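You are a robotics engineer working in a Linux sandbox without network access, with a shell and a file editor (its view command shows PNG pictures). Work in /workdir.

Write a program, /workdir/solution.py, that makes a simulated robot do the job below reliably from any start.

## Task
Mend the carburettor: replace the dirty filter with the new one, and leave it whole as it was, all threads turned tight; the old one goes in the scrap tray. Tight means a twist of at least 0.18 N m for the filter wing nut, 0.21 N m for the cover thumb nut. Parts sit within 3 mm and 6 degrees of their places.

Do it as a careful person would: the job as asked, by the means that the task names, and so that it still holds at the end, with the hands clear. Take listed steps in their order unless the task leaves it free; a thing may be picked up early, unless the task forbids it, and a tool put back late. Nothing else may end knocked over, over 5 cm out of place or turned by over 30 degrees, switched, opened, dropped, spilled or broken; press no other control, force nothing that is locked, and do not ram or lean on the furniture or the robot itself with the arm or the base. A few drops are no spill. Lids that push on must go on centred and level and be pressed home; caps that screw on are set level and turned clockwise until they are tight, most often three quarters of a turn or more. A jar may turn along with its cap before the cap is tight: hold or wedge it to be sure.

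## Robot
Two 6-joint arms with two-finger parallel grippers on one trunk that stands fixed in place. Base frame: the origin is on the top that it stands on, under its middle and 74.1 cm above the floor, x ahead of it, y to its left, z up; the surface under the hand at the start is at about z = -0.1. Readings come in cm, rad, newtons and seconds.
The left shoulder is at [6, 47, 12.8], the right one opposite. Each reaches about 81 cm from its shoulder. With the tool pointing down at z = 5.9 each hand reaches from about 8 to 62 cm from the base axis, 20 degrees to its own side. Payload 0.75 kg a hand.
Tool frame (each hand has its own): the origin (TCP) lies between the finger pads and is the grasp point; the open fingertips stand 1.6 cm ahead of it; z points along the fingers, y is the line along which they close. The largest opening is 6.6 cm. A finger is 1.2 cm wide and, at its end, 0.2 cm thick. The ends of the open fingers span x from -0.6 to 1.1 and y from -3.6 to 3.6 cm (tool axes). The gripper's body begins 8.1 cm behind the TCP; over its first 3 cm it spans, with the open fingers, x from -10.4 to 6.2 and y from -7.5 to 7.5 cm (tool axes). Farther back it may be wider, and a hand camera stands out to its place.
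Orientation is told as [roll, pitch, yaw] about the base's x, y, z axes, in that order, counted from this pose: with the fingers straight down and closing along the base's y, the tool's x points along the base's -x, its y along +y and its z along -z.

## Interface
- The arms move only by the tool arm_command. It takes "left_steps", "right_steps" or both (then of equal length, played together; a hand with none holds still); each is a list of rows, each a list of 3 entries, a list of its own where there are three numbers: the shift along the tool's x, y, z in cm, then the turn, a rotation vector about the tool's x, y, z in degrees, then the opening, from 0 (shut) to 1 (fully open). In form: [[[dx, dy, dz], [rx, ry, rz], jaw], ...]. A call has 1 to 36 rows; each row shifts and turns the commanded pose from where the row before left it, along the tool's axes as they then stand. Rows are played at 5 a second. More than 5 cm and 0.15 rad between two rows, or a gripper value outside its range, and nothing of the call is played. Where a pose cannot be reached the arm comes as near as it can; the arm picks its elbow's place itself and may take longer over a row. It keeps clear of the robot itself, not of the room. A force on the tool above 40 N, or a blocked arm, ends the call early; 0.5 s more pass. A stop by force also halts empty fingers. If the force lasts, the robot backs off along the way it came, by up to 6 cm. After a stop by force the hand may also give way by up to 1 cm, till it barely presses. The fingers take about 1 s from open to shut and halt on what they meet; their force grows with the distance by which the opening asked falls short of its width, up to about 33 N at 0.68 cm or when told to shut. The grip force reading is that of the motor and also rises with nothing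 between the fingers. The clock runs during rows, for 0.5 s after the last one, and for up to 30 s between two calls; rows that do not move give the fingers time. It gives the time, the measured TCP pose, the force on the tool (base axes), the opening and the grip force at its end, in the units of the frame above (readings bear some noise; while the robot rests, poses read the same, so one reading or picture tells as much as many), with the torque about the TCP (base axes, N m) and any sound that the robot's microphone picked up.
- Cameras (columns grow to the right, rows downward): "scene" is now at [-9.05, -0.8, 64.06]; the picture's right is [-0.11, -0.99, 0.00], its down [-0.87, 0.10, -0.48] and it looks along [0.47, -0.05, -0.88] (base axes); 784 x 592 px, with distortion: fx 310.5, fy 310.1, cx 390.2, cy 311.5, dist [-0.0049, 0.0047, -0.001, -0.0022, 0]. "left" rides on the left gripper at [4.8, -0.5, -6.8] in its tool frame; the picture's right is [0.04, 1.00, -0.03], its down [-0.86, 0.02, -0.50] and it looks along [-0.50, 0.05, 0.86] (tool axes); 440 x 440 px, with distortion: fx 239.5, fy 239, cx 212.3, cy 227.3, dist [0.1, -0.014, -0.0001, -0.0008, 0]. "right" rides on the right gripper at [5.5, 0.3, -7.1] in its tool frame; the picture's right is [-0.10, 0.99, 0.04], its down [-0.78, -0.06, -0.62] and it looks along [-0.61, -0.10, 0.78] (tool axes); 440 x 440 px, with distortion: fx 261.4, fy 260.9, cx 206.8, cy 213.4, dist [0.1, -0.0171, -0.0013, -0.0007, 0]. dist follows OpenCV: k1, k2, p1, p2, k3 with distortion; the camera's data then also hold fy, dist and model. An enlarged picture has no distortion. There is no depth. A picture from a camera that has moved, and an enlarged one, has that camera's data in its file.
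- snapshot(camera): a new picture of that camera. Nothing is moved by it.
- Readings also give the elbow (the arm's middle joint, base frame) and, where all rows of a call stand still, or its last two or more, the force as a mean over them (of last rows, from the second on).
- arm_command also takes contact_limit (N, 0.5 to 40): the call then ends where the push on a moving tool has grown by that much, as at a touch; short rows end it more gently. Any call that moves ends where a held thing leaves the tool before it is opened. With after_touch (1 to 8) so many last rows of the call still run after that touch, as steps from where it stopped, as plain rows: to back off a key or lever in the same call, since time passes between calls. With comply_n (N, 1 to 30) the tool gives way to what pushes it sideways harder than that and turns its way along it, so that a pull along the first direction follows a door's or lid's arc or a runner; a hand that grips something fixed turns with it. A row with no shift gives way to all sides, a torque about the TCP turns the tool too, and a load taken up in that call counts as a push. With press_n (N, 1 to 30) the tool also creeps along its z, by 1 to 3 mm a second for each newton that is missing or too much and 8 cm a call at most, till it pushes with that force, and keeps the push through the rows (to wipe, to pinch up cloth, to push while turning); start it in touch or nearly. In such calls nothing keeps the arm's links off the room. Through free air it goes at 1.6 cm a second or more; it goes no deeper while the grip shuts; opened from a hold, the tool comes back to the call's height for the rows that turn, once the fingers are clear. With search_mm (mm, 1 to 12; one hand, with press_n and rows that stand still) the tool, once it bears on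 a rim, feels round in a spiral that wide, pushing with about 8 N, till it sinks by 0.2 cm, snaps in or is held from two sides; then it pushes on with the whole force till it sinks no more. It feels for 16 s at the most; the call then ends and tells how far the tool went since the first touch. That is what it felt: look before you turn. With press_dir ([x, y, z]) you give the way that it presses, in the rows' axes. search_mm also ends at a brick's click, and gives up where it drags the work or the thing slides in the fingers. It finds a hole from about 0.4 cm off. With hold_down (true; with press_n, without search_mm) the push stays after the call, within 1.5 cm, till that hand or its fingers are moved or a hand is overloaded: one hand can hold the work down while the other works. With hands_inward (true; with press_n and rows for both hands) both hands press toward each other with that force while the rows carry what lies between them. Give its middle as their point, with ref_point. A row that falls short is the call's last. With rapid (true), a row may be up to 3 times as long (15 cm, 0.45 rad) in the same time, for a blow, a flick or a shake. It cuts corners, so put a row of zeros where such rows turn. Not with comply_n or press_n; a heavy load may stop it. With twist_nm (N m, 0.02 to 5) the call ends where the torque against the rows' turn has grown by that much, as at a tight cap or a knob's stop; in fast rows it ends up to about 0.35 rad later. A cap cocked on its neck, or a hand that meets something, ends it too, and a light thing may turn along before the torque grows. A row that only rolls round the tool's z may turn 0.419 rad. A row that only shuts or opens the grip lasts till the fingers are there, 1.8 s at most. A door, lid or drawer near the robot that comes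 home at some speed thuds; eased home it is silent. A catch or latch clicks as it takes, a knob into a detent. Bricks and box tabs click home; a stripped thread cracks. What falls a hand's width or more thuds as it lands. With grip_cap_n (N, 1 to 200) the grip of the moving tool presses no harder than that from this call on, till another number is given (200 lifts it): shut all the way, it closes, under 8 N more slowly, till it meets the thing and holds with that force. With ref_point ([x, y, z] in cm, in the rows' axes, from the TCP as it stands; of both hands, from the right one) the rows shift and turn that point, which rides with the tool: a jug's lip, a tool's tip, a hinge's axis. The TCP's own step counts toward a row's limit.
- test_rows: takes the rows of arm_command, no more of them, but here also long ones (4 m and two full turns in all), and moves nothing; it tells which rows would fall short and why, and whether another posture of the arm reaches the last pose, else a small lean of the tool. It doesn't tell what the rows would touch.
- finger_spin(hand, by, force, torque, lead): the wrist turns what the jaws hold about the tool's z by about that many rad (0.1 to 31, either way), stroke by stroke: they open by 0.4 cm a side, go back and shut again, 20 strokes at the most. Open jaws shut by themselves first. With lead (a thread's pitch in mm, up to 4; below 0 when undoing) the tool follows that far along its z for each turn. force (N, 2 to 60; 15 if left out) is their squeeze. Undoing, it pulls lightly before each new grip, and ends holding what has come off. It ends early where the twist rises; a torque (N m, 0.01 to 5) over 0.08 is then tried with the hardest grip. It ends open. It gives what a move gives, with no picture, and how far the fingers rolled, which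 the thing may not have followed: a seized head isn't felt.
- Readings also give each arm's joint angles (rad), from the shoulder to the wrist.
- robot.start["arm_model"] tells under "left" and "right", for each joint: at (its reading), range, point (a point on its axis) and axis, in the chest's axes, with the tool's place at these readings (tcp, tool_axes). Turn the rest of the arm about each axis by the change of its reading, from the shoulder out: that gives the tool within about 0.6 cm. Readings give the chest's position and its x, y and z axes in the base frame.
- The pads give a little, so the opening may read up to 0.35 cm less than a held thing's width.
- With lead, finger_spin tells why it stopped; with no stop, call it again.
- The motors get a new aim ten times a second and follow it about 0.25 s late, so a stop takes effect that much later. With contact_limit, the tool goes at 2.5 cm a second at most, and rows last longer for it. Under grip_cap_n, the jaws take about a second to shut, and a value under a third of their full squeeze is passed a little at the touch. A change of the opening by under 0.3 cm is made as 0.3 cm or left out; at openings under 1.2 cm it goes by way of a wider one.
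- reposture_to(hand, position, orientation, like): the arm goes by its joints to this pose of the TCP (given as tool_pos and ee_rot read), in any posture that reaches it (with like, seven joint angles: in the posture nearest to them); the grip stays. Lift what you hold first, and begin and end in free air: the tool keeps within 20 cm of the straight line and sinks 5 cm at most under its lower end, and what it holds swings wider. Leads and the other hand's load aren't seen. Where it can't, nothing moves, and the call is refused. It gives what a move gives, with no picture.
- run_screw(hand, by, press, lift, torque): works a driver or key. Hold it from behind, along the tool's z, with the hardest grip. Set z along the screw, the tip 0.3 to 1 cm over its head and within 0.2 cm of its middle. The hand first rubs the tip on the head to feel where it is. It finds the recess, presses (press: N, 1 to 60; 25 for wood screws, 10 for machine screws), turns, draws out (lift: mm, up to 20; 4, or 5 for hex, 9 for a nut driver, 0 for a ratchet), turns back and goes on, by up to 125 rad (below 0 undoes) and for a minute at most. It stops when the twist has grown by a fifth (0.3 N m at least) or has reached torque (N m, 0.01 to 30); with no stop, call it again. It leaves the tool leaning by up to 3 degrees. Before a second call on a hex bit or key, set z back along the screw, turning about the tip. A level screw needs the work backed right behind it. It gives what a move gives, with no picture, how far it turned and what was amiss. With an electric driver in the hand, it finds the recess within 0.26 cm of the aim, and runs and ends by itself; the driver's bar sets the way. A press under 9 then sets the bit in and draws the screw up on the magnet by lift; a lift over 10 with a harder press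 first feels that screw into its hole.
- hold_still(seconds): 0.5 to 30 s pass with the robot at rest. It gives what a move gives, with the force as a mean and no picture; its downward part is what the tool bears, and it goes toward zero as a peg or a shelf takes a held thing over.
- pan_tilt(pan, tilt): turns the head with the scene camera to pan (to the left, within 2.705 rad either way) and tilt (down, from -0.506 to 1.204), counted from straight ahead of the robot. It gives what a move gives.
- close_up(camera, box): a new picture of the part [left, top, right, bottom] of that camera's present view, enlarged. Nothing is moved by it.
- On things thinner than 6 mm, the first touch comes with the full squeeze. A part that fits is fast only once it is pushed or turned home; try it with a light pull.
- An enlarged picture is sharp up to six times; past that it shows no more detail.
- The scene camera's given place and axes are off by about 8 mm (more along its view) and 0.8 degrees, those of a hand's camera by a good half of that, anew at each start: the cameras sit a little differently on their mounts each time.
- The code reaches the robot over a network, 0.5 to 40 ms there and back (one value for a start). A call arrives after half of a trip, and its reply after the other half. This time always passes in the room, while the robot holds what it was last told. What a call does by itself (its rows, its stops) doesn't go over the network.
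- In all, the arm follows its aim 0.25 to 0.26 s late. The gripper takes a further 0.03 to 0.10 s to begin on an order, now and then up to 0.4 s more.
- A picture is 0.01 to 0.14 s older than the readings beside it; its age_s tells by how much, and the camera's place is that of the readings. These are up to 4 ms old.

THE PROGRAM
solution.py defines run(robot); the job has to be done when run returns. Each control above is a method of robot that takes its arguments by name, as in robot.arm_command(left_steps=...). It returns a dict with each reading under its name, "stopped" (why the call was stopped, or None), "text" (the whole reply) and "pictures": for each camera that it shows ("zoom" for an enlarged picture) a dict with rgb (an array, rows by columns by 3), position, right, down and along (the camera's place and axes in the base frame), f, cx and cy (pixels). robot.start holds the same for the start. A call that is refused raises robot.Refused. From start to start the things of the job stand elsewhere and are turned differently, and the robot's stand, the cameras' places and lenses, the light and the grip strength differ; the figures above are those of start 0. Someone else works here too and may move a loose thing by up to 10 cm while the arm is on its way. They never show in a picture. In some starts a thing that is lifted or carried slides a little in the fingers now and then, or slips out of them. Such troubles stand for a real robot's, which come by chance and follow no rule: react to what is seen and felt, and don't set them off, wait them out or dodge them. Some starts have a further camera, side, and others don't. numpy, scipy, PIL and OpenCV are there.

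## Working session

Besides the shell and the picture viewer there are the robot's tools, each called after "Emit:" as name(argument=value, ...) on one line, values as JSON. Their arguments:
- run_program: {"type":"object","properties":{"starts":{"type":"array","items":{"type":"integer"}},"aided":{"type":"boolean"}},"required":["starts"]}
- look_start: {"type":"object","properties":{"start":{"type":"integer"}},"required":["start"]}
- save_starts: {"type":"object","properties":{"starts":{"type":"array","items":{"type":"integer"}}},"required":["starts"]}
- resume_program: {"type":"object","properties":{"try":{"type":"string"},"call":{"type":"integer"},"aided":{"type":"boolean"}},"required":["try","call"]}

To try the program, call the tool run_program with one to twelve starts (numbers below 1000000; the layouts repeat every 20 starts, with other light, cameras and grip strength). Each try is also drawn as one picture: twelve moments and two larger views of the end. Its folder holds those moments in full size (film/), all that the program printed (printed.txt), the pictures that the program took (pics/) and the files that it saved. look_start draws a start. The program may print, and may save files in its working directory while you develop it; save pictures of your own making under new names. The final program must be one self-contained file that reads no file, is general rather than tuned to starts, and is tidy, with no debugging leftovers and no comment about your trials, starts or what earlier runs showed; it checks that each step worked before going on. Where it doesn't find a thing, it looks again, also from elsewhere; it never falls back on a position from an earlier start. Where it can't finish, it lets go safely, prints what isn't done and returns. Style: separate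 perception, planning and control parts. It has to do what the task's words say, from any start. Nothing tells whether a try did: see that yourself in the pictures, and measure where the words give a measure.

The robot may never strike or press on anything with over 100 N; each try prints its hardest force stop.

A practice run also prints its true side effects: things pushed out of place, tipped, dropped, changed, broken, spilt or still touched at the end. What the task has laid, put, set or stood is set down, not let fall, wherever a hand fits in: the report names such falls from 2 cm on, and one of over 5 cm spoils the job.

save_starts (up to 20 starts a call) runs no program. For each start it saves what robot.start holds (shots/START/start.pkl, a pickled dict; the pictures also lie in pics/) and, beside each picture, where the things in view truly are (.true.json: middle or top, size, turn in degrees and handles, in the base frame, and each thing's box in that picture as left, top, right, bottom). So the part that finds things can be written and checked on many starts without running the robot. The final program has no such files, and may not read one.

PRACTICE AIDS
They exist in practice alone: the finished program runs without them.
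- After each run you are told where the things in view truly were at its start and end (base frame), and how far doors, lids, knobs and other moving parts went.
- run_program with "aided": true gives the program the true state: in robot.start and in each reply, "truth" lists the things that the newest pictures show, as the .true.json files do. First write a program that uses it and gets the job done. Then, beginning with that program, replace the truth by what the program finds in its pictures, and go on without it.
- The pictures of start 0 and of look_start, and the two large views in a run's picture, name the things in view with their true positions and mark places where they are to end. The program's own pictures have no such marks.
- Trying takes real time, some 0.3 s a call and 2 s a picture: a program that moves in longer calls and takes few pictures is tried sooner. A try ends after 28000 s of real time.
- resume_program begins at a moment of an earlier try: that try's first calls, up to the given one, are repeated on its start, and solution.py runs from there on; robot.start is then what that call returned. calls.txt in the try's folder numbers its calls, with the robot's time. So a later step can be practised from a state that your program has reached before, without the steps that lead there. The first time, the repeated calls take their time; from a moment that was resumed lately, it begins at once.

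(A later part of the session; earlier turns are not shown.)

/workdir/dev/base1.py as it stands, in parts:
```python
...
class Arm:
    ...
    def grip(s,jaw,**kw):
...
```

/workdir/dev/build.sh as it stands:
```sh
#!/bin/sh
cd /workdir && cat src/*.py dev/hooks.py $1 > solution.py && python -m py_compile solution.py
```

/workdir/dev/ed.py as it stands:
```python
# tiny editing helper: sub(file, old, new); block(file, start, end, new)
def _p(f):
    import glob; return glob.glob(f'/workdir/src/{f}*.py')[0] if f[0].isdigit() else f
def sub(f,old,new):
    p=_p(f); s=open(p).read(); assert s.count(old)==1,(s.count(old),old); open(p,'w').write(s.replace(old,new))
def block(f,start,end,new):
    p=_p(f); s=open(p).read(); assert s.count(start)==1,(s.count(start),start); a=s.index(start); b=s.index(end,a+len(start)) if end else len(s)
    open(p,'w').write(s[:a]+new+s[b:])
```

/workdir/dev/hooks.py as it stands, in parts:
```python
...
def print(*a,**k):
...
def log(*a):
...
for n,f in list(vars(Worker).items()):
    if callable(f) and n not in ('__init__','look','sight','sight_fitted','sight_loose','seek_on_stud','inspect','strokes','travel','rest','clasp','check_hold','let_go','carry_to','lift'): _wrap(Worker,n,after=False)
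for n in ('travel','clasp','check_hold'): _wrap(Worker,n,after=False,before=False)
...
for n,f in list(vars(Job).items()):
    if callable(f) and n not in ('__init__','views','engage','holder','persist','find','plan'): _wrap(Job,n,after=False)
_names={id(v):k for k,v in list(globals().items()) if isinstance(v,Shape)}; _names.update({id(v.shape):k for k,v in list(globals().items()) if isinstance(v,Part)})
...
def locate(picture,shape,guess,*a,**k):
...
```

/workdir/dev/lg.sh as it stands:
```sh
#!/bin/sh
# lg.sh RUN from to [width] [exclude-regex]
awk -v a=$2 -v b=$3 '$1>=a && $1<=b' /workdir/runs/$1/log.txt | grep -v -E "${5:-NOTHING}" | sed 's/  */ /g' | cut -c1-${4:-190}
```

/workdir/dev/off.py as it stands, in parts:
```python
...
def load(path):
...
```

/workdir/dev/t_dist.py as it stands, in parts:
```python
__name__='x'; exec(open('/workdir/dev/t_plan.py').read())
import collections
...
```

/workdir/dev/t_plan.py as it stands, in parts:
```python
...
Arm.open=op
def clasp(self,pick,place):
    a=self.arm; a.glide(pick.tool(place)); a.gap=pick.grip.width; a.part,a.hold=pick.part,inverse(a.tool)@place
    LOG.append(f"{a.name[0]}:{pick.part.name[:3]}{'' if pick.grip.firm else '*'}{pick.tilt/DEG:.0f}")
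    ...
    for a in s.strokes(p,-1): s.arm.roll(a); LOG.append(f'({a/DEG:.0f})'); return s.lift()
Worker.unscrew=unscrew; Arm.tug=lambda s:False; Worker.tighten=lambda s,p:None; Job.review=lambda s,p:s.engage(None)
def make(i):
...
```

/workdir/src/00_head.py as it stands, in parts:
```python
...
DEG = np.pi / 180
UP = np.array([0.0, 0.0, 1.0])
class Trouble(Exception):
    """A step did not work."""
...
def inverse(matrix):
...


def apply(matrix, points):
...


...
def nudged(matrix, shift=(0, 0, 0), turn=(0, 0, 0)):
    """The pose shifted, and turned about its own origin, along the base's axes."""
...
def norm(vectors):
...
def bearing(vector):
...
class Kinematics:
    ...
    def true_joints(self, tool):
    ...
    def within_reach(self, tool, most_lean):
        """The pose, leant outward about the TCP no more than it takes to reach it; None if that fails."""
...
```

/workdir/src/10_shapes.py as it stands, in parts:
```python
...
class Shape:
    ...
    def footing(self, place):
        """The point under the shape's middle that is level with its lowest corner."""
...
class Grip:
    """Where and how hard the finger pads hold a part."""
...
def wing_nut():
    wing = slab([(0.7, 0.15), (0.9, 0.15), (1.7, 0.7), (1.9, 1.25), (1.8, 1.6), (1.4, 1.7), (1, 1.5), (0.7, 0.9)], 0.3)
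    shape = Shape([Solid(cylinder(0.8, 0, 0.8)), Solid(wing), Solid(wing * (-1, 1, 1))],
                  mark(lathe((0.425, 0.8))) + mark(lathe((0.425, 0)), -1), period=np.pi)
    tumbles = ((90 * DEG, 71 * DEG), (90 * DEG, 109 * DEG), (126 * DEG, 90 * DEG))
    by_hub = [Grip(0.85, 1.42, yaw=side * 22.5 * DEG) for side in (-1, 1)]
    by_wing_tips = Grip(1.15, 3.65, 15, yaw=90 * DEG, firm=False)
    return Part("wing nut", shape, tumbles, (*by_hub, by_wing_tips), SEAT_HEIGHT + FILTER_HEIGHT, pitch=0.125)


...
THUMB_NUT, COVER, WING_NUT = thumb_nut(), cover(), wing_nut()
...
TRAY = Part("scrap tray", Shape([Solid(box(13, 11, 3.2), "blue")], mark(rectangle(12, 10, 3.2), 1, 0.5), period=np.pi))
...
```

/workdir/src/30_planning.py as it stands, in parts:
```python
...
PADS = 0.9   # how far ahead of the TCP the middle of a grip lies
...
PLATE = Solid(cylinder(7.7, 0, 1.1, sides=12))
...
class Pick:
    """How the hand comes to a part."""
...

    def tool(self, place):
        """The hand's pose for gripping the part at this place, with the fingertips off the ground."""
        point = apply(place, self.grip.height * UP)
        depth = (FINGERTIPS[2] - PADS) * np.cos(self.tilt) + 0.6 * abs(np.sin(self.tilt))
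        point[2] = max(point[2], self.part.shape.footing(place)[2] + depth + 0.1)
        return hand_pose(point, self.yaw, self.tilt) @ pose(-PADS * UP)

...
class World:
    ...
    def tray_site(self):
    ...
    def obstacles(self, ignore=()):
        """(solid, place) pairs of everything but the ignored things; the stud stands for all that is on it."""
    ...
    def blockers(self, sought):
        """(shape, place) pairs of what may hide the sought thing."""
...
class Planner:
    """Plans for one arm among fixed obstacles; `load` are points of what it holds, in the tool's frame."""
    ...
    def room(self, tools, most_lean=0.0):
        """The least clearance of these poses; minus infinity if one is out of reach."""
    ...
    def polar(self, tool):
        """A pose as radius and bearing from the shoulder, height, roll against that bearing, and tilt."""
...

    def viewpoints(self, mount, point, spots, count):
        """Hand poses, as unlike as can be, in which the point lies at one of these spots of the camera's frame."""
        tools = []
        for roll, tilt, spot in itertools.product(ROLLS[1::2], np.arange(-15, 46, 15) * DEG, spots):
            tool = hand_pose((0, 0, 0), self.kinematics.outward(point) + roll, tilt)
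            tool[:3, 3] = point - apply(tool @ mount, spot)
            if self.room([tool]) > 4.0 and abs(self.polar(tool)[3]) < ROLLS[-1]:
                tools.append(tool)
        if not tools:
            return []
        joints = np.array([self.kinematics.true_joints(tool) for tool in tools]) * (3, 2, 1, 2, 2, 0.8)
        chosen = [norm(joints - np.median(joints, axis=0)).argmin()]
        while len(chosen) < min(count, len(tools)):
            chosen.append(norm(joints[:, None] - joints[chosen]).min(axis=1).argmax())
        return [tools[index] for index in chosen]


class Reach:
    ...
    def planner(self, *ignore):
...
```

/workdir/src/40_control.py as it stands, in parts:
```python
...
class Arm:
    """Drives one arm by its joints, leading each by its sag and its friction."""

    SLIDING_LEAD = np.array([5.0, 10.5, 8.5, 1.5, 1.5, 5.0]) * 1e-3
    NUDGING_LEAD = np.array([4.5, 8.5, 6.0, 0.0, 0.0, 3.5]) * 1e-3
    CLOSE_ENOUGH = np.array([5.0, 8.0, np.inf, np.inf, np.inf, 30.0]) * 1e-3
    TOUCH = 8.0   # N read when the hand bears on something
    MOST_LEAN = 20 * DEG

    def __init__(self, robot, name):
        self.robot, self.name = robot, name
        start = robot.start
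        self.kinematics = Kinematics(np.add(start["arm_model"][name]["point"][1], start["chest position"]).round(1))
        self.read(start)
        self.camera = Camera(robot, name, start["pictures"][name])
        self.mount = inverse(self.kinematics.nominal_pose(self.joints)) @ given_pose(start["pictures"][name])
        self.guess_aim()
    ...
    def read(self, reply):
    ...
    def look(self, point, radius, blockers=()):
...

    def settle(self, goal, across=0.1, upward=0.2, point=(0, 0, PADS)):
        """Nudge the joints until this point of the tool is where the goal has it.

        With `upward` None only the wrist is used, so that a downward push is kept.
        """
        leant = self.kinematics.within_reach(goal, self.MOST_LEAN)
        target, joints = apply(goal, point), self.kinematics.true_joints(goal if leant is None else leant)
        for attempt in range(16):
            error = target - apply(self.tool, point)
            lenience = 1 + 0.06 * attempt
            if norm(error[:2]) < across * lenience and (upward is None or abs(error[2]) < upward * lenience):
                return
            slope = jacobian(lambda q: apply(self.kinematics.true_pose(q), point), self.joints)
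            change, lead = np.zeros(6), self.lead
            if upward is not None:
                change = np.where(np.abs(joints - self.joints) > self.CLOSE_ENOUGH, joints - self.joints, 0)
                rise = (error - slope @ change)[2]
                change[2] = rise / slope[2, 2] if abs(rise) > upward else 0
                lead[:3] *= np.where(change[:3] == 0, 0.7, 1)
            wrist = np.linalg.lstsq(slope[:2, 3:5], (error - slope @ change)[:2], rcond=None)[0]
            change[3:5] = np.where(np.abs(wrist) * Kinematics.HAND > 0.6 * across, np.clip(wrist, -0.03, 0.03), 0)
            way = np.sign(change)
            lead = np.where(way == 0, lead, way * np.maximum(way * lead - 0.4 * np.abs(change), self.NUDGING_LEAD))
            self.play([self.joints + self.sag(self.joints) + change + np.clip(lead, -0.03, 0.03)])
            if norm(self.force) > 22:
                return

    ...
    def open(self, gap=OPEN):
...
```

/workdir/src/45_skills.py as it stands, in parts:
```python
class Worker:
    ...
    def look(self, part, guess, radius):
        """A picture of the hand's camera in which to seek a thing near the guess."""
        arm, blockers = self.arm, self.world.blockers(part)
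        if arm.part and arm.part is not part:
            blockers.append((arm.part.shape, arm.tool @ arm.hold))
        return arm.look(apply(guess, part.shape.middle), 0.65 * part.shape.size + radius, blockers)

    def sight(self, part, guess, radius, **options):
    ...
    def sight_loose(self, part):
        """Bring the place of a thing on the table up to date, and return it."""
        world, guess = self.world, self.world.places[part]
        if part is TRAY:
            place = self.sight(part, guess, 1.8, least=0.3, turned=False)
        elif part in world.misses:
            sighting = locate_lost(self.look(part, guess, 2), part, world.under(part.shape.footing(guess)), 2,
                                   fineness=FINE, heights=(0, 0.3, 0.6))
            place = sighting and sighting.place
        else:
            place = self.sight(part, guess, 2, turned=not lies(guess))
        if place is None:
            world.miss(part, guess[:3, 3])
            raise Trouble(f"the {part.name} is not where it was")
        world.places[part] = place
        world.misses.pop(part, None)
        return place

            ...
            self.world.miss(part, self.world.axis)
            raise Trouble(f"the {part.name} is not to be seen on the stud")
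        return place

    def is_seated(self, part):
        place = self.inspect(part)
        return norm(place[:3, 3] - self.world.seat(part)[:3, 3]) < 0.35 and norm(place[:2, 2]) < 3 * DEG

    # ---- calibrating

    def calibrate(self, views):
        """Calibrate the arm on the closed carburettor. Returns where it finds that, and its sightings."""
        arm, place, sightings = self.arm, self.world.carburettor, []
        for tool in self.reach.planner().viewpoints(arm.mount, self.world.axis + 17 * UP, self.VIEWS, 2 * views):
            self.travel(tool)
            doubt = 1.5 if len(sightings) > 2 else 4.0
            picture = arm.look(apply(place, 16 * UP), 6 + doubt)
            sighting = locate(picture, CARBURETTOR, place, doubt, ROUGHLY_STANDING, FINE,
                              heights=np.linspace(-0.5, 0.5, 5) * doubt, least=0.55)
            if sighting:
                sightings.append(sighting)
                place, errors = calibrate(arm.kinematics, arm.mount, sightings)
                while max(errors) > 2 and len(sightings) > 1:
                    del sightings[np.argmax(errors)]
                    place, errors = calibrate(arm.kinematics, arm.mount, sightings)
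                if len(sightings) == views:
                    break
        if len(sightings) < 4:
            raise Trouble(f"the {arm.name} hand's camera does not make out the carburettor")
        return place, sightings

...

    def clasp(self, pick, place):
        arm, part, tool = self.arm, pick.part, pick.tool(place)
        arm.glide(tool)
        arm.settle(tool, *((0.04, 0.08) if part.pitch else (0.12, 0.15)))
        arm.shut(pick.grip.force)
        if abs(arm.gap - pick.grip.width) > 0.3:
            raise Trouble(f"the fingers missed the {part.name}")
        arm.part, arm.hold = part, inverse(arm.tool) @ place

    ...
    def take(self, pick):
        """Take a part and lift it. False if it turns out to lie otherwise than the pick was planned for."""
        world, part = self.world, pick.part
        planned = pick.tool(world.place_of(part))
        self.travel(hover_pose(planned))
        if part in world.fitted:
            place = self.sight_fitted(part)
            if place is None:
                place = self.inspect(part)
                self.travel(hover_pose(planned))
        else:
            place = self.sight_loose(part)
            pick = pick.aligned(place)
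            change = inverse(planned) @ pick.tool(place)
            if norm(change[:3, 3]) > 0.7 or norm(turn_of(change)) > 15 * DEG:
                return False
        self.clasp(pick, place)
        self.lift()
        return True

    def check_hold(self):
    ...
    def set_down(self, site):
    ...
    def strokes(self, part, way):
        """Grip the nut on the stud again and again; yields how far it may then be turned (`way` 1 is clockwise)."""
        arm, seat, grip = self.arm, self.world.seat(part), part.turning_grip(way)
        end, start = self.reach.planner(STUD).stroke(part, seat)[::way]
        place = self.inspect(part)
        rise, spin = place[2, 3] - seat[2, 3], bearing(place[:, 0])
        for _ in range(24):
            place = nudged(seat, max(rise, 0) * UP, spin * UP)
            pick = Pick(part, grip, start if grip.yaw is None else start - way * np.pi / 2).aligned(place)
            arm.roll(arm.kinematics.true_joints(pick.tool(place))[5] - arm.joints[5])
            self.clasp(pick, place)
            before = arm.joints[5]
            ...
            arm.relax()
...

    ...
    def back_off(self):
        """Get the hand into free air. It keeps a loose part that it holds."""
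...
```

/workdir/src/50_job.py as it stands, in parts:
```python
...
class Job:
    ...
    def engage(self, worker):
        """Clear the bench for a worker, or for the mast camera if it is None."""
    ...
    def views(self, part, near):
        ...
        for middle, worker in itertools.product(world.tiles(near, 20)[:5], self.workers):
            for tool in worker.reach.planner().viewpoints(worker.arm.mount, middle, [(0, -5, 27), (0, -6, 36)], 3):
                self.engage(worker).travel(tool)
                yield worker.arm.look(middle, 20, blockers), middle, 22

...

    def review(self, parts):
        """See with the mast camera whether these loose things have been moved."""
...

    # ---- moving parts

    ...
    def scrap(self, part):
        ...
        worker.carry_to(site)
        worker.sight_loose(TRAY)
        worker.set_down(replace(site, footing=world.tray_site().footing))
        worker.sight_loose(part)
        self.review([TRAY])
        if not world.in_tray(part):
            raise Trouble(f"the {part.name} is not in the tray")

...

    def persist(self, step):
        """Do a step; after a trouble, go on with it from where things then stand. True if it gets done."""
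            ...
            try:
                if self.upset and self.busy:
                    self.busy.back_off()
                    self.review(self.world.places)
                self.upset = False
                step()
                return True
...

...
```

```bash
cd /workdir && sh dev/lg.sh 033_start152 150 168 190; echo; sh dev/lg.sh 033_start148 194 208 170;  echo; sh dev/lg.sh 033_start148 672 687 170; echo; sh dev/lg.sh 033_start150 386 398 170; grep -h "TRAY" runs/033_start14[12]/log.txt | cut -c1-120; cat dev/show.py
```

```text
 151 320 take_off cover
 151 320 fetch cover Site[10.03 4.82 8.22] y0 (left)
 151 320 take Pick(cover w3.9 y-85 t0)
 153 325 locate[0.0s] #153 COVER 0.88 d [0.01 -0.16 0.04] [10.04 4.67 8.25] yaw -0 lean [-0.13 -0.2] <T dirty [11.5, 5.3, 11.1] y-90 t0>
 154 327 . settle (0) | l [0.03 -0.21 17.46] y-85 t 0.1 F [0.6 -1.9 2.9] M 0.08 gap 6.58
 155 329 . shut (1) | l [0.02 -0.21 17.33] y-85 t -0.1 F [-0.9 1.6 2.3] M 0.07 gap 3.86 <T cover [11.5, 5.3, 12.8] y-91 t0>
 156 335 park <T cover [11.4, 5.3, 23.8] y-91 t0>
 156 335 set_down Site[27. 36. -0.58] y-28
 157 343 STOP stopped in row 36 (left hand): the held thing left the tool; the commanded pose is now the measured one
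 157 343 SOUND heard: thud
 157 343 !! travel Dropped the cover slipped from the fingers <T cover [18.9, 26.2, 3.8] y8 t91>
 157 343 back_off
 160 348 review <T cover [25.6, 27.8, 3.7] y9 t90> <T thumb [8.8, 24.3, 0.2] y46 t0>
 161 348 . anchor (1) | l [17.17 31.13 21.87] y-27 t 0.4 F [-0.3 0.7 -2.9] M -0.11 gap 6.61
 163 351 locate[0.7s] #163 TRAY 0.74 d [-0.29 -0.06 0.02] [2.07 -24.97 -0.58] yaw 89 lean [1.65 -0.42]
 164 351 locate[0.1s] #164 NEW_FILTER 0.83 d [-0.03 -0.02 -0.02] [1.96 13.3 -0.61] yaw 1 lean [0.11 0.13]
 165 351 locate[0.6s] #165 THUMB_NUT 0.73 d [-1.24 -0.14 0.] [7.84 23.79 -0.58] yaw 81 lean [-0. 0.]
 165 351 take_off cover
 166 351 locate[0.2s] #166 COVER none
 166 351 locate[7.0s] #166 COVER 0.70 d [1.33 -4.3 -0.03] [24.02 31.66 3.68] yaw -78 lean [8.63 -81.36]
 166 351 take_off wing nut
 166 351 unscrew wing nut

 194 362 . roll (1) False | r [0.1 -0.06 20.33] y-73 t 0.1 F [1.7 5.4 0.8] M 0.07 gap 6.60
 196 365 . settle (1) | r [-0. 0.01 15.48] y-73 t 0.3 F [0.9 1.4 -2.6] M 0.06 gap 6.60
 197 366 . shut (1) | r [0.03 0.03 15.6] y-73 t 0.2 F [-0.6 -2.1 -0.3] M 0.07 gap 1.36
 198 372 . roll (1) False | r [0.62 0.58 15.82] y-138 t -2.0 F [4.8 9. -9.6] M -0.21 gap 0.24 foot [0.61 0.62 14.85] <T wing [29.7, -1.1, 15.3] y-138 t0>
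 200 374 . tug (2) False | r [0.63 0.58 15.82] y-138 t -1.5 F [-0.5 0.2 0.6] M 0.02 gap 0.20 foot [0.61 0.62 14.85]
 203 378 . roll (1) False | r [0.85 0.42 15.86] y43 t 1.4 F [-3.8 -7. -2.5] M 0.09 gap 5.28 <T wing [29.7, -1.1, 15.3] y152 t0>
 207 381 . settle (3) | r [0.01 -0. 15.67] y43 t -0.3 F [0.2 -1.6 -2.6] M 0.04 gap 5.28
 208 383 . shut (1) | r [-0. -0.01 15.92] y43 t -0.2 F [-0.6 -1.9 -1.9] M -0.06 gap 0.52 <T wing [29.7, -1.1, 15.3] y-139 t0>
 208 383 !! clasp Trouble the fingers missed the wing nut
 208 383 back_off

 673 1038 . roll (1) False | r [0.08 0.06 15.53] y-256 t 0.2 F [-0.6 -1.2 0.2] M -0.07 gap 5.28
 686 1047 . settle (12) | r [0.02 0. 15.54] y-256 t 0.0 F [-3.2 -5. -2.6] M -0.01 gap 5.28
 687 1049 . shut (1) | r [-0.01 0.15 15.78] y-256 t 0.4 F [2.9 4.2 3.4] M -0.10 gap 0.52 <T wing [29.7, -1.1, 15.2] y-74 t0>
 687 1049 !! clasp Trouble the fingers missed the wing nut
 687 1049 back_off

 389 626 locate[0.1s] #389 DIRTY_FILTER 0.91 d [-0.03 -0.03 0.01] [14.46 -8.78 -0.21] yaw -53 lean [0.05 0.09]
 389 626 review (scrap tray)
 392 639 locate[0.8s] #392 TRAY 0.76 d [0.33 -0.14 0.01] [14.82 -8.79 -0.56] yaw 109 lean [0.67 -1.41]
 392 639 put_on new filter
 392 639 fetch new filter Site[20.4 6.83 8.31] y0 (left)
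 392 639 take Pick(new filter w5.5 y-20 t0)
 395 650 locate[0.0s] #395 NEW_FILTER 0.90 d [-0.04 -0.15 -0.15] [30.83 3.98 -0.64] yaw 0 lean [-0.11 -0.32] <T new f [31.1, 4.3, 2.1] y163 t0>
 397 653 . settle (1) | l [10.49 -2.96 4.39] y-20 t 0.3 F [2.2 -3.9 7.9] M 0.05 gap 6.59 <T new f [31.2, -2.8, 2.1] y164 t0>
 398 656 . shut (1) | l [10.31 -2.7 3.99] y-20 t -0.4 F [-2.3 3.3 -0.3] M -0.03 gap 0.00
 398 656 !! clasp Trouble the fingers missed the new filter
 398 656 back_off
  62  149 locate[3.0s] #62 TRAY 0.62 d [4.56 -16.81 -0.06] [24.56 -16.81 -0.65] yaw 115 lean [1.16 -0.59]
 331  537  locate[0.0s] #331 TRAY none
 340  555  locate[3.2s] #340 TRAY 0.62 d [-0.06 0.33 0.02] [24.5 -16.48 -0.58] yaw 114 lean [-0.31 0.22]
 344  575  locate[0.1s] #344 TRAY 0.55 d [-0.78 0.08 -0.03] [23.72 -16.4 -0.61] yaw 114 lean [-0.32 0.22]
 366  604   locate[0.7s] #366 TRAY 0.68 d [0.82 -0.22 -0.03] [24.54 -16.61 -0.63] yaw 114 lean [-0.3 0.21]
  73  178 locate[3.0s] #73 TRAY 0.61 d [2.34 -14.46 -0.04] [22.34 -14.46 -0.78] yaw -0 lean [0.27 -0.44]
 227  430  locate[0.0s] #227 TRAY none
 235  446  locate[3.1s] #235 TRAY 0.64 d [-0.48 0.02 -0.05] [21.86 -14.45 -0.79] yaw -1 lean [1.41 -0.83]
 239  466  locate[0.0s] #239 TRAY none
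 247  482  locate[3.1s] #247 TRAY none
 248  482  locate[3.1s] #248 TRAY none
 251  505  locate[2.1s] #251 TRAY none <T dirty [9.9, -11.0, 12.8] y-29 t5>
 255  527  locate[2.3s] #255 TRAY none <T dirty [29.6, 46.7, 29.2] y-15 t19>
 257  534  locate[1.7s] #257 TRAY 0.56 d [0.91 -1.34 -0.02] [23.25 -15.8 -0.76] yaw 0 lean [-0.15 1.01]
 263  561  locate[0.0s] #263 TRAY none
 272  578  locate[3.2s] #272 TRAY none
 273  578  locate[3.0s] #273 TRAY none <T dirty [29.6, 46.7, 29.2] y-15 t19>
 276  601  locate[2.4s] #276 TRAY none <T dirty [10.0, -11.0, 12.6] y-29 t5>
 280  623  locate[2.4s] #280 TRAY none <T dirty [29.6, 46.7, 29.2] y-15 t19>
 282  630  locate[1.6s] #282 TRAY none
 285  641  locate[1.5s] #285 TRAY 0.70 d [-1.98 -0.46 -0.01] [20.35 -14.93 -0.76] yaw 3 lean [0.99 -0.77]
 291  668  locate[0.0s] #291 TRAY none
 299  684  locate[3.0s] #299 TRAY none
 300  684  locate[2.7s] #300 TRAY none
 303  706  locate[2.0s] #303 TRAY none <T dirty [10.0, -11.1, 12.4] y-29 t5>
 307  728  locate[2.2s] #307 TRAY none <T dirty [29.7, 46.7, 29.1] y-15 t19>
 309  735  locate[1.6s] #309 TRAY 0.55 d [0.56 -1.57 -0.01] [22.9 -16.04 -0.75] yaw 169 lean [-1.23 1.21]
 315  762  locate[0.0s] #315 TRAY 0.30 d [-0.68 0.18 -0.] [22.22 -15.85 -0.76] yaw 171 lean [-1.27 1.17] <T dirty [22.0,
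 339  793   locate[0.9s] #339 TRAY 0.75 d [-0.27 1.12 -0.02] [21.94 -14.73 -0.77] yaw 179 lean [-1.44 0.95]
exec(open('/workdir/dev/off.py').read())
# show.py RUN COLS SIZE [shape names or zoom numbers]
R=recs(sys.argv[1]); sel=sys.argv[4:]; raw='raw' in sel; sel=[s for s in sel if s!='raw']; ims=[]
for r in R:
    if sel and r['shape'] not in sel and str(r['zoom']) not in sel: continue
    p=picture(r); ok=r['place'] is not None
    ims.append(overlay(p,[] if raw or r['S'] is None else [(r['S'],r['place'],(0,255,0)) if ok else (r['S'],r['guess'],(0,0,255))],f"{r['zoom']} {r['shape']} {r['score'] or 0:.2f}",max(1,int(sys.argv[3])/p.rgb.shape[1])))
mont(ims,'/tmp/m.png',int(sys.argv[2]),int(sys.argv[3]))
```

View /workdir/runs/033_start152/film.png

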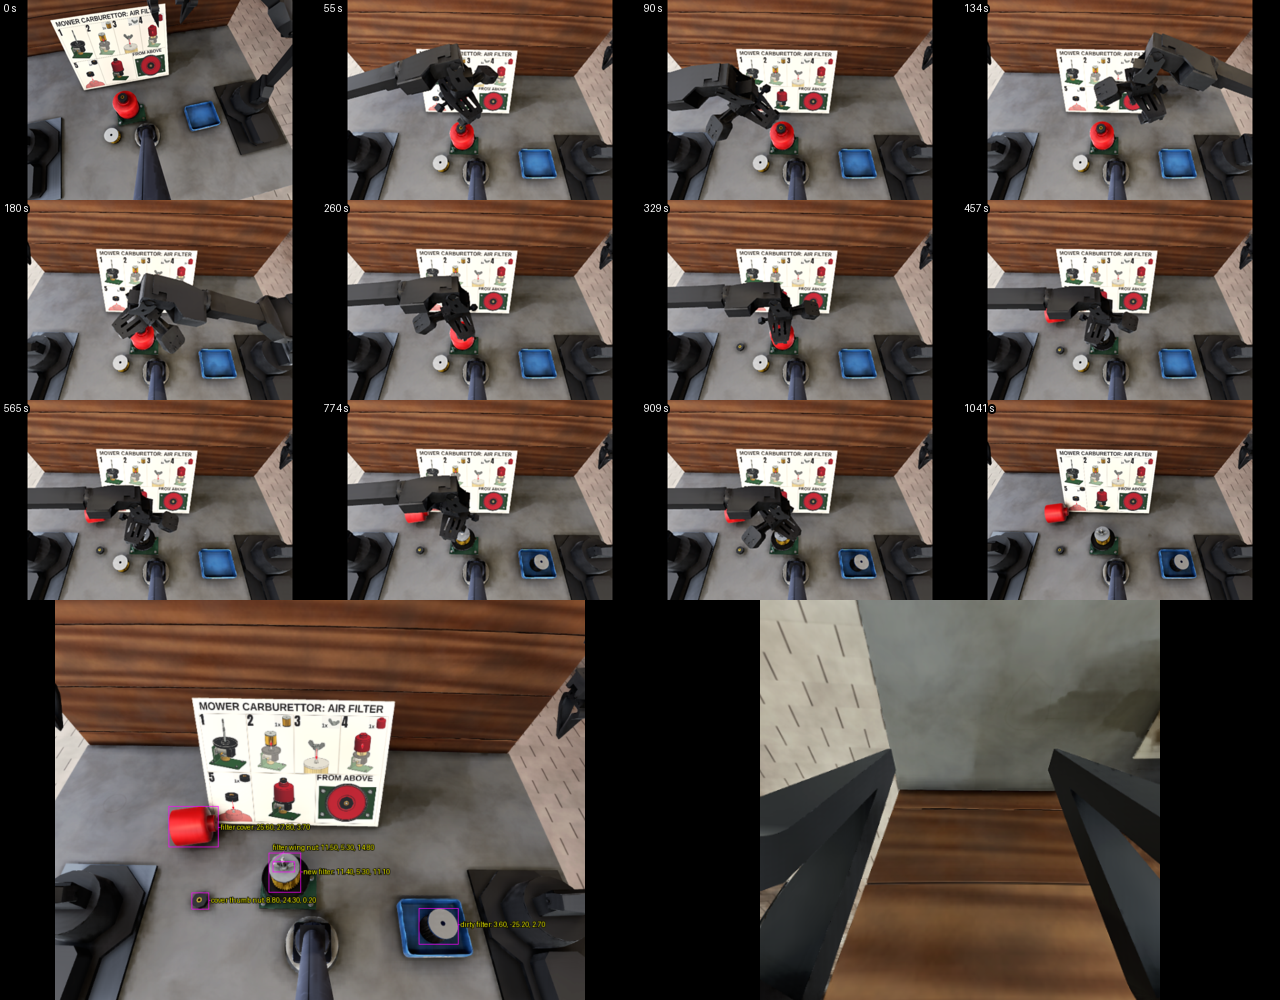

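```bash
cd /workdir && grep -h "WING_NUT.*HOLD" runs/03[23]_*/log.txt | sed 's/.*WING_NUT \([0-9.]*\).*HOLD/\1/' | tr '\n' ';' | cut -c1-2500; echo; python - <<'EOF'
import re,glob,numpy as np
np.set_printoptions(precision=2,suppress=True,linewidth=200)
for f in sorted(glob.glob('/workdir/runs/03[23]_*/log.txt')):
    L=open(f).read().splitlines(); mode=None; out=[]; z=None
    for l in L:
        m=re.search(r' (unscrew|tighten|park|is_seated|take) ?(\w*)',l)
        if m: 
            if mode and out: print(f[19:27],mode,'pre',np.array(out)[:,0][[0,1,2,-3,-2,-1]] if len(out)>3 else out,'rise',np.percentile(np.diff(out).ravel(),[0,50,100]))
            mode=m[1][0] if m[2]=='wing' and m[1] in('unscrew','tighten') else None; out=[]
        m=re.search(r'\. (settle|shut) .*?\[(\S+) (\S+) (\S+)\]',l)
        if m and mode:
            if m[1]=='settle': z=float(m[4])-15.3
            else: out.append((round(z,2),round(float(m[4])-15.3,2)))
EOF
sh dev/lg.sh 033_start148 655 673 170; python dev/show.py 033_start142 5 300 227 235 239 247 248 257 263 285 291 315
```

```text
0.71 [-0.1 0.05 1.85] yaw 23 lean [0.7 0.07] v;0.80 [-0.02 0.03 1.79] yaw 158 lean [0.5 0.42] v;0.63 [-0.03 0.01 1.78] yaw 158 lean [0.85 0.47] v;0.72 [0.03 -0.05 1.7] yaw 23 lean [1.16 -0.56] v <T wing [27.0, 33.7, 3.2] y-56 t0>;0.82 [0.06 -0.01 1.7] yaw -22 lean [0.89 -0.01] v <T wing [22.8, 12.2, 20.3] y118 t0>;0.59 [0.08 0.01 1.72] yaw -22 lean [0.97 0.57] v;0.73 [0.05 -0. 1.64] yaw 23 lean [0.38 0.02] v <T wing [26.3, 33.6, 3.8] y-56 t0>;0.83 [-0.08 0.03 1.82] yaw -23 lean [1.05 -0.08] v <T wing [30.8, 7.6, 20.9] y125 t1>;0.68 [-0.13 0.07 1.82] yaw -23 lean [1.5 0.24] v;0.66 [0.15 -0.05 1.78] yaw 23 lean [0.39 0.08] v <T wing [27.7, 31.0, 3.4] y-40 t0>;0.80 [0.07 -0.01 1.78] yaw 157 lean [1.08 0.47] v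 <T wing [27.9, 12.5, 20.4] y125 t2>;0.60 [0.08 -0.04 1.77] yaw 158 lean [1.08 0.4] v;0.72 [-0.14 0.01 1.6] yaw 23 lean [0.83 -0.63] v <T wing [5.6, 17.9, 3.2] y27 t0>;0.76 [0.01 0.04 1.74] yaw 157 lean [0.11 -0.16] v <T wing [18.1, 6.9, 20.2] y-70 t0>;0.62 [0.03 0.01 1.66] yaw 157 lean [0.36 0.03] v;0.70 [-0.1 0.01 1.66] yaw 22 lean [0.6 0.1] v <T wing [9.1, 20.6, 3.0] y-108 t1>;0.78 [0. 0.02 1.57] yaw 157 lean [1.12 -0.11] v <T wing [30.4, 12.9, 20.2] y127 t0>;0.60 [-0.01 -0. 1.52] yaw 157 lean [1.41 -0.18] v;0.60 [-0.04 0.05 1.77] yaw 22 lean [0.58 -0.06] v <T wing [9.2, 21.1, 3.0] y-106 t1>;0.82 [-0. -0.01 1.79] yaw -23 lean [0.9 0.22] v <T wing [32.7, 11.6, 19.9] y129 t0>;0.60 [0.01 -0.02 1.76] yaw -22 lean [1.27 1.14] v;0.72 [-0.06 -0.01 1.68] yaw -157 lean [0.8 -0.38] v <T wing [27.8, 33.2, 3.5] y-57 t1>;0.79 [-0.01 -0.01 1.83] yaw 157 lean [0.83 -0.17] v <T wing [28.4, 9.2, 20.8] y122 t1>;0.54 [-0.05 -0.01 1.85] yaw 158 lean [0.82 0.81] v;0.47 [0.05 -0.02 1.7] yaw 22 lean [-0.16 0.62] v <T wing [27.7, -18.4, 3.5] y57 t2>;0.77 [-0.06 -0.04 1.75] yaw 157 lean [0.84 0.54] v <T wing [29.7, -1.2, 20.1] y-114 t0>;0.55 [0.12 -0.07 1.59] yaw 158 lean [0.47 1.1] v;0.71 [0.07 0.01 1.66] yaw 23 lean [1.04 -0.08] v <T wing [27.2, 32.8, 3.6] y-58 t0>;0.85 [0.05 0.02 1.81] yaw 158 lean [0.91 0.54] v <T wing [24.5, 12.0, 20.4] y120 t0>;0.68 [-0.01 0.01 1.75] yaw 158 lean [1.41 1.23] v;0.60 [0.08 -0.03 1.72] yaw 23 lean [0.88 -0.21] v <T wing [6.1, 15.2, 3.0] y-93 t0>;0.82 [-0.01 0. 1.81] yaw -157 lean [1.38 -0.15] v <T wing [20.7, 7.2, 19.9] y68 t0>;0.75 [-0. 0. 1.8] yaw -157 lean [2.01 -0.67] v;0.70 [-0.07 -0.03 1.56] yaw 23 lean [1.08 -0.6] v <T wing [16.4, 18.7, 3.1] y-95 t0>;0.76 [0.04 -0.02 1.72] yaw 157 lean [0.6 0.33] v <T wing [11.4, 5.4, 20.5] y-81 t1>;

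tart117/ u pre [0.3  0.3  0.31 0.73 0.79 0.89] rise [-0.19  0.01  0.42]
tart117/ u pre [(0.83, 0.99)] rise [0.16 0.16 0.16]
tart117/ u pre [(0.87, 1.01)] rise [0.14 0.14 0.14]
tart117/ t pre [0.75 0.62 0.61 0.2  0.09 0.06] rise [-0.1   0.01  0.08]
tart126/ u pre [0.2  0.26 0.3  0.86 0.95 1.01] rise [-0.09  0.    0.02]
tart126/ t pre [0.82 0.77 0.67 0.31 0.24 0.2 ] rise [-0.22  0.01  0.07]
tart140/ u pre [0.13 0.25 0.18 0.69 0.85 0.84] rise [-0.02  0.01  0.15]
tart140/ t pre [0.72 0.58 0.57 0.31 0.23 0.23] rise [-0.07  0.    0.02]
tart141/ u pre [0.15 0.1  0.21 0.64 0.81 0.82] rise [-0.11  0.    0.02]
tart141/ t pre [0.67 0.61 0.58 0.17 0.16 0.09] rise [-0.06  0.    0.02]
tart142/ u pre [(0.85, 0.83)] rise [-0.02 -0.02 -0.02]
tart142/ t pre [0.7  0.57 0.52 0.14 0.11 0.09] rise [-0.09  0.    0.04]
tart143/ u pre [0.21 0.36 0.38 0.72 0.8  0.89] rise [-0.02 -0.01  0.07]
tart143/ t pre [0.97 0.88 0.77 0.36 0.31 0.27] rise [-0.12  0.01  0.03]
tart144/ u pre [0.27 0.23 0.41 0.89 0.9  0.87] rise [-0.03  0.    0.04]
tart144/ t pre [0.82 0.72 0.73 0.32 0.34 0.17] rise [-0.02 -0.01  0.  ]
tart145/ u pre [0.13 0.14 0.31 0.6  0.67 0.75] rise [-0.08  0.    0.23]
tart145/ t pre [0.74 0.55 0.58 0.22 0.13 0.14] rise [-0.03  0.01  0.04]
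tart148/ u pre [(0.18, 0.3), (0.37, 0.62)] rise [0.12 0.18 0.25]
tart148/ u pre [0.32 0.28 0.44 0.74 0.92 0.89] rise [-0.18  0.    0.09]
tart148/ t pre [0.62 0.69 0.54 0.18 0.19 0.24] rise [-0.03  0.02  0.24]
tart148/ t pre [(0.07, 0.07)] rise [0. 0. 0.]
tart149/ u pre [0.17 0.33 0.33 0.72 0.74 0.92] rise [-0.1  -0.01  0.25]
tart149/ t pre [0.74 0.66 0.62 0.32 0.28 0.21] rise [-0.11  0.    0.06]
tart150/ u pre [0.23 0.11 0.17 0.73 0.77 0.82] rise [-0.04  0.    0.28]
tart150/ t pre [0.71 0.6  0.52 0.23 0.19 0.14] rise [-0.03  0.    0.02]
tart152/ u pre [0.19 0.21 0.16 0.7  0.71 0.73] rise [-0.02  0.    0.03]
tart152/ t pre [0.68 0.57 0.53 0.18 0.07 0.07] rise [-0.02  0.    0.03]
 658 1008 . settle (4) | r [0.03 0.01 15.48] y-256 t -0.0 F [2.9 5.4 1.2] M 0.03 gap 5.28
 659 1010 . shut (1) | r [0.04 -0.03 15.49] y-256 t -0.0 F [2.7 4.1 0.5] M 0.07 gap 1.36
 660 1016 . roll (1) False | r [0. 0.08 15.45] y-76 t -0.2 F [-3. -6.8 -4.2] M 0.14 gap 1.36 foot [0.04 0.06 14.61] <T wing [29.7, -1.1, 15.3] y126 t0>
 663 1021 . roll (1) False | r [0.02 0.18 15.58] y-256 t 0.5 F [2.7 5.4 2.1] M -0.08 gap 5.28
 668 1024 . settle (4) | r [0.01 -0. 15.49] y-256 t 0.1 F [1. 0.6 -0.1] M 0.00 gap 5.28
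 669 1026 . shut (1) | r [0.05 -0.06 15.5] y-256 t -0.1 F [0. -1.7 -0.2] M 0.00 gap 1.36
 670 1033 . roll (1) False | r [0.03 0.09 15.43] y-76 t -0.3 F [1.2 3.1 -0.6] M 0.10 gap 1.36 foot [0.07 0.03 14.52] <T wing [29.7, -1.1, 15.2] y-54 t0>
 673 1038 . roll (1) False | r [0.08 0.06 15.53] y-256 t 0.2 F [-0.6 -1.2 0.2] M -0.07 gap 5.28
```

View /tmp/m.png

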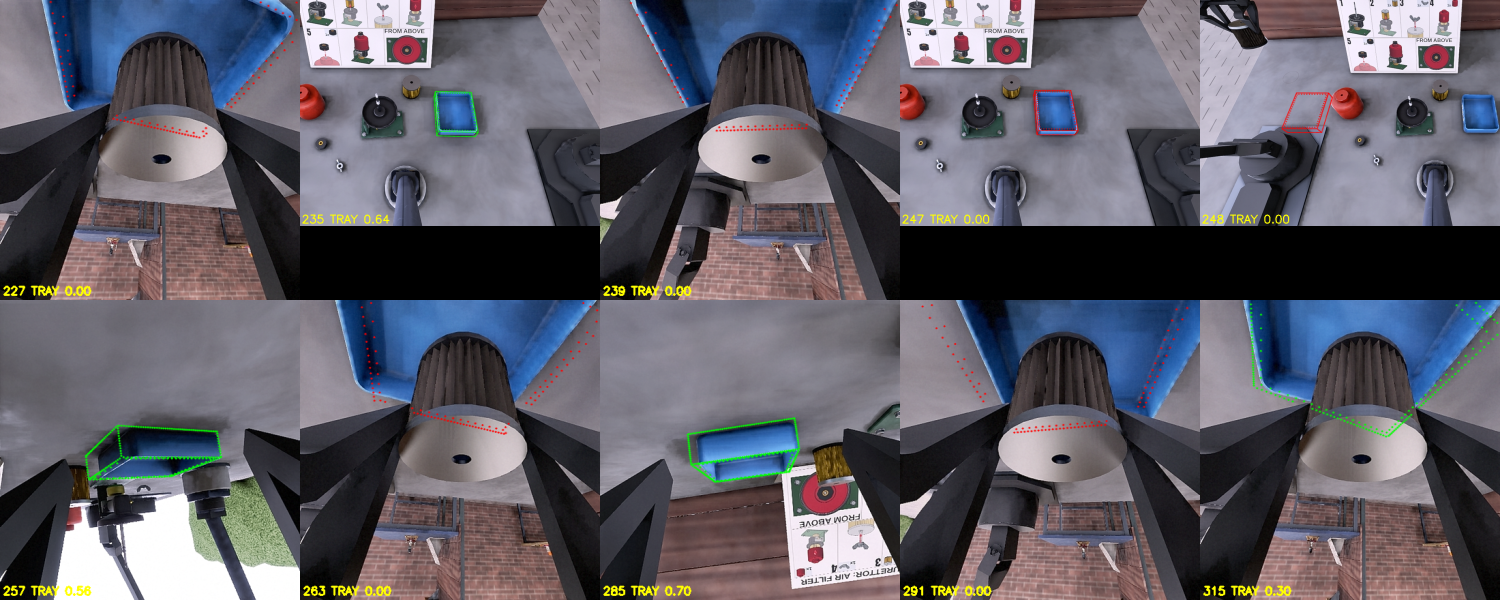

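```bash
cd /workdir && cat > /tmp/e7.py <<'EOF'
exec(open('/workdir/dev/ed.py').read())
sub('10','Grip(0.85, 1.42, yaw','Grip(0.5, 1.42, yaw')
sub('30','''    def tool(self, place):
        """The hand's pose for gripping the part at this place, with the fingertips off the ground."""
''','''    def tool(self, place, aloft=0.0):
        """The hand's pose for gripping the part at this place, so far aloft, with the fingertips off the ground."""
''')
sub('30','self.part.shape.footing(place)[2] + depth + 0.1)','self.part.shape.footing(place)[2] - aloft + depth + 0.05)')
sub('30','def viewpoints(self, mount, point, spots, count):','def viewpoints(self, mount, point, spots, tilts, count):')
sub('30','ROLLS[1::2], np.arange(-15, 46, 15) * DEG, spots)','ROLLS[1::2], tilts, spots)')
block('40','    def settle(','            slope = jac','''    def settle(self, goal, across, over, point=(0, 0, PADS)):
        """Nudge the joints until this point of the tool is within `across` of the goal's and at most `over` above it.

        With `over` None only the wrist is used, so that a downward push is kept.
        """
        leant = self.kinematics.within_reach(goal, self.MOST_LEAN)
        target, joints = apply(goal, point), self.kinematics.true_joints(goal if leant is None else leant)
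        for attempt in range(16):
            error = target - apply(self.tool, point)
            lenience = 1 + 0.06 * attempt
            level = over is None or error[2] < self.LOW and (-error[2] < over * lenience or self.force[2] > self.TOUCH)
            if level and norm(error[:2]) < across * lenience:
                return
''')
sub('40','''            if upward is not None:
''','''            if over is not None:
''')
sub('40','if abs(rise) > upward else 0','if rise > self.LOW or -rise > over and not level else 0')
sub('40','''    TOUCH = 8.0   # N read when the hand bears on something
''','''    TOUCH = 8.0   # N read when the hand bears on something
    LOW = 0.25    # how far under its goal the hand may stay
''')
block('45','        if part is TRAY:\n','            sighting = locate_lost','        if part in world.misses:\n')
sub('45','''        arm, blockers = self.arm, self.world.blockers(part)
        if arm.part and arm.part is not part:
            blockers.append((arm.part.shape, arm.tool @ arm.hold))
        return arm.look(apply(guess, part.shape.middle), 0.65 * part.shape.size + radius, blockers)
''','''        middle = apply(guess, part.shape.middle)
        return self.arm.look(middle, 0.65 * part.shape.size + radius, self.world.blockers(part))
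''')
sub('45','''        for tool in self.reach.planner().viewpoints(arm.mount, self.world.axis + 17 * UP, self.VIEWS, 2 * views):
''','''        top, tilts = self.world.axis + 17 * UP, np.arange(-15, 46, 15) * DEG
        for tool in self.reach.planner().viewpoints(arm.mount, top, self.VIEWS, tilts, 2 * views):
''')
sub('45','''    def clasp(self, pick, place):
        arm, part, tool = self.arm, pick.part, pick.tool(place)
''','''    def clasp(self, pick, place, aloft=0.0):
        arm, part, tool = self.arm, pick.part, pick.tool(place, aloft)
''')
sub('45','''            place = nudged(seat, max(rise, 0) * UP, spin * UP)
''','''            aloft = max(rise, 0)
            place = nudged(seat, aloft * UP, spin * UP)
''')
sub('45','''            self.clasp(pick, place)
            before = arm.joints[5]
            yield pick.yaw - end
''','''            self.clasp(pick, place, aloft)
            before = arm.joints[5]
            yield pick.yaw - end
            if arm.gap < grip.width - 0.3:
                raise Trouble(f"the fingers slid off the {part.name}")
''')
sub('45','''    # ---- calibrating
''','''    def lookouts(self, spot):
        """Hand poses from which its camera looks down on a spot of the table."""
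        tilts = np.array([-15, 0, 15]) * DEG
        return self.reach.planner().viewpoints(self.arm.mount, spot, [(0, -5, 24), (0, -7, 33)], tilts, 3)

    # ---- calibrating
''')
sub('50','''            for tool in worker.reach.planner().viewpoints(worker.arm.mount, middle, [(0, -5, 27), (0, -6, 36)], 3):
''','''            for tool in worker.lookouts(middle):
''')
block('50','    def review(','    # ---- moving parts','''    def review(self, part):
        """See with the mast camera whether a loose thing has been moved, and note where to."""
        world, place = self.world, self.world.places[part]
        picture = self.scene.look(place[:3, 3], 10 + part.shape.size / 2, world.blockers(part))
        sighting = locate(picture, part.shape, place, 12, least=0.55)
        moved = sighting and norm(part.shape.footing(sighting.place) - part.shape.footing(place)) > 1.5
        if moved:
            world.places[part] = sighting.place
        return moved

''')
sub('50','''        worker.sight_loose(TRAY)
        worker.set_down(replace(site, footing=world.tray_site().footing))
        worker.sight_loose(part)
        self.review([TRAY])
''','''        if self.review(TRAY):
            raise Trouble("the scrap tray has been moved")
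        worker.set_down(site)
        worker.sight_loose(part)
        self.engage(None)
        self.review(TRAY)
''')
sub('50','''                if self.upset and self.busy:
                    self.busy.back_off()
                    self.review(self.world.places)
                self.upset = False
''','''                if self.upset:
                    self.regroup()
''')
sub('50','''    def persist(self, step):''','''    def regroup(self):
        """After a trouble, take the hand clear and see how things stand."""
        if self.busy:
            self.busy.back_off()
        self.engage(None)
        for part in self.world.places:
            self.review(part)
        self.upset = False

    def persist(self, step):''')
sub('dev/hooks.py',"'find','plan')","'find','plan','review','regroup')")
sub('dev/hooks.py',"('__init__','look',","('__init__','look','lookouts',")
sub('dev/t_plan.py',"Job.review=lambda s,p:s.engage(None)","Job.review=lambda s,p:None")
sub('dev/t_plan.py',"def clasp(self,pick,place):","def clasp(self,pick,place,aloft=0):")
EOF
python /tmp/e7.py && sh dev/build.sh; grep -n -A32 "def settle" src/40_control.py; cat > dev/load.py <<'EOF'
# load a job snapshot offline
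exec(open('/workdir/dev/off.py').read())
import io,zlib
class _R:
    class Refused(Exception): pass
def snap(run,c):
    S=pickle.load(open(glob.glob(f'/workdir/runs/{run}/snaps.pkl')[0],'rb')); k=max(n for n in S if n<=c)
    class U(pickle.Unpickler):
        def persistent_load(s,k): return _R if k=='@robot' else _R.Refused if k=='@refused' else globals()[k]
    return U(io.BytesIO(zlib.decompress(S[k]))).load()
EOF
python - <<'EOF'
exec(open('/workdir/dev/load.py').read())
j=snap('033_start152',667); w=j.world; pl=w.places[COVER]; print(pl, apply(inverse(w.leaflet),apply(pl,8.6*UP)))
for k in j.workers:
  for gap in (6.6,5.2):
    P=Planner(k.arm.kinematics,w.obstacles((COVER,PLATE)),gap)
    for y in (0,np.pi):
        print(k.arm.name,gap,round(y),[ (t,round(P.room([tl]),1),round(P.polar(tl)[3]/DEG)) for t in (-45,-30,-15,0,15,30,45) for tl in [Pick(COVER,COVER.grips[0],bearing(pl[:,2])+y,t*DEG).tool(pl)]])
EOF
```

```text
133:    def settle(self, goal, across, over, point=(0, 0, PADS)):
134-        """Nudge the joints until this point of the tool is within `across` of the goal's and at most `over` above it.
135-
136-        With `over` None only the wrist is used, so that a downward push is kept.
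137-        """
138-        leant = self.kinematics.within_reach(goal, self.MOST_LEAN)
139-        target, joints = apply(goal, point), self.kinematics.true_joints(goal if leant is None else leant)
140-        for attempt in range(16):
141-            error = target - apply(self.tool, point)
142-            lenience = 1 + 0.06 * attempt
143-            level = over is None or error[2] < self.LOW and (-error[2] < over * lenience or self.force[2] > self.TOUCH)
144-            if level and norm(error[:2]) < across * lenience:
145-                return
146-            slope = jacobian(lambda q: apply(self.kinematics.true_pose(q), point), self.joints)
147-            change, lead = np.zeros(6), self.lead
148-            if over is not None:
149-                change = np.where(np.abs(joints - self.joints) > self.CLOSE_ENOUGH, joints - self.joints, 0)
150-                rise = (error - slope @ change)[2]
151-                change[2] = rise / slope[2, 2] if rise > self.LOW or -rise > over and not level else 0
152-                lead[:3] *= np.where(change[:3] == 0, 0.7, 1)
153-            wrist = np.linalg.lstsq(slope[:2, 3:5], (error - slope @ change)[:2], rcond=None)[0]
154-            change[3:5] = np.where(np.abs(wrist) * Kinematics.HAND > 0.6 * across, np.clip(wrist, -0.03, 0.03), 0)
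155-            way = np.sign(change)
156-            lead = np.where(way == 0, lead, way * np.maximum(way * lead - 0.4 * np.abs(change), self.NUDGING_LEAD))
157-            self.play([self.joints + self.sag(self.joints) + change + np.clip(lead, -0.03, 0.03)])
158-            if norm(self.force) > 22:
159-                return
160-
161-    def lower(self, goal, beyond, narrows=()):
162-        """Step straight down to the goal and at most `beyond` past it. True if the hand comes to bear on something.
163-
164-        `narrows` are pairs of a rise over the goal and a point of the tool that is centred with care near that rise.
165-        """
[[ 0.    0.99  0.15 24.02]
 [-0.01  0.15 -0.99 31.66]
 [-1.    0.    0.01  3.68]
 [ 0.    0.    0.    1.  ]] [-2.16 19.12  4.13]
left 6.6 0 [(-45, np.float64(-1.4), -30), (-30, np.float64(-0.2), -30), (-15, np.float64(-0.2), -30), (0, np.float64(-0.2), -30), (15, np.float64(-0.2), -31), (30, np.float64(-0.2), -31), (45, np.float64(-0.2), -31)]
left 6.6 3 [(-45, np.float64(-0.2), 149), (-30, np.float64(-0.2), 149), (-15, np.float64(-0.2), 149), (0, np.float64(-0.2), 150), (15, np.float64(-0.2), 150), (30, np.float64(-0.2), 150), (45, np.float64(-1.4), 150)]
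left 5.2 0 [(-45, np.float64(-1.4), -30), (-30, np.float64(-0.2), -30), (-15, np.float64(0.4), -30), (0, np.float64(0.4), -30), (15, np.float64(0.5), -31), (30, np.float64(0.4), -31), (45, np.float64(0.4), -31)]
left 5.2 3 [(-45, np.float64(0.4), 149), (-30, np.float64(0.4), 149), (-15, np.float64(0.5), 149), (0, np.float64(0.4), 150), (15, np.float64(0.4), 150), (30, np.float64(-0.2), 150), (45, np.float64(-1.4), 150)]
right 6.6 0 [(-45, -inf, -156), (-30, -inf, -156), (-15, -inf, -156), (0, -inf, -156), (15, -inf, -156), (30, -inf, -156), (45, -inf, -156)]
right 6.6 3 [(-45, -inf, 24), (-30, -inf, 24), (-15, -inf, 24), (0, -inf, 24), (15, -inf, 24), (30, -inf, 24), (45, -inf, 24)]
right 5.2 0 [(-45, -inf, -156), (-30, -inf, -156), (-15, -inf, -156), (0, -inf, -156), (15, -inf, -156), (30, -inf, -156), (45, -inf, -156)]
right 5.2 3 [(-45, -inf, 24), (-30, -inf, 24), (-15, -inf, 24), (0, -inf, 24), (15, -inf, 24), (30, -inf, 24), (45, -inf, 24)]
```

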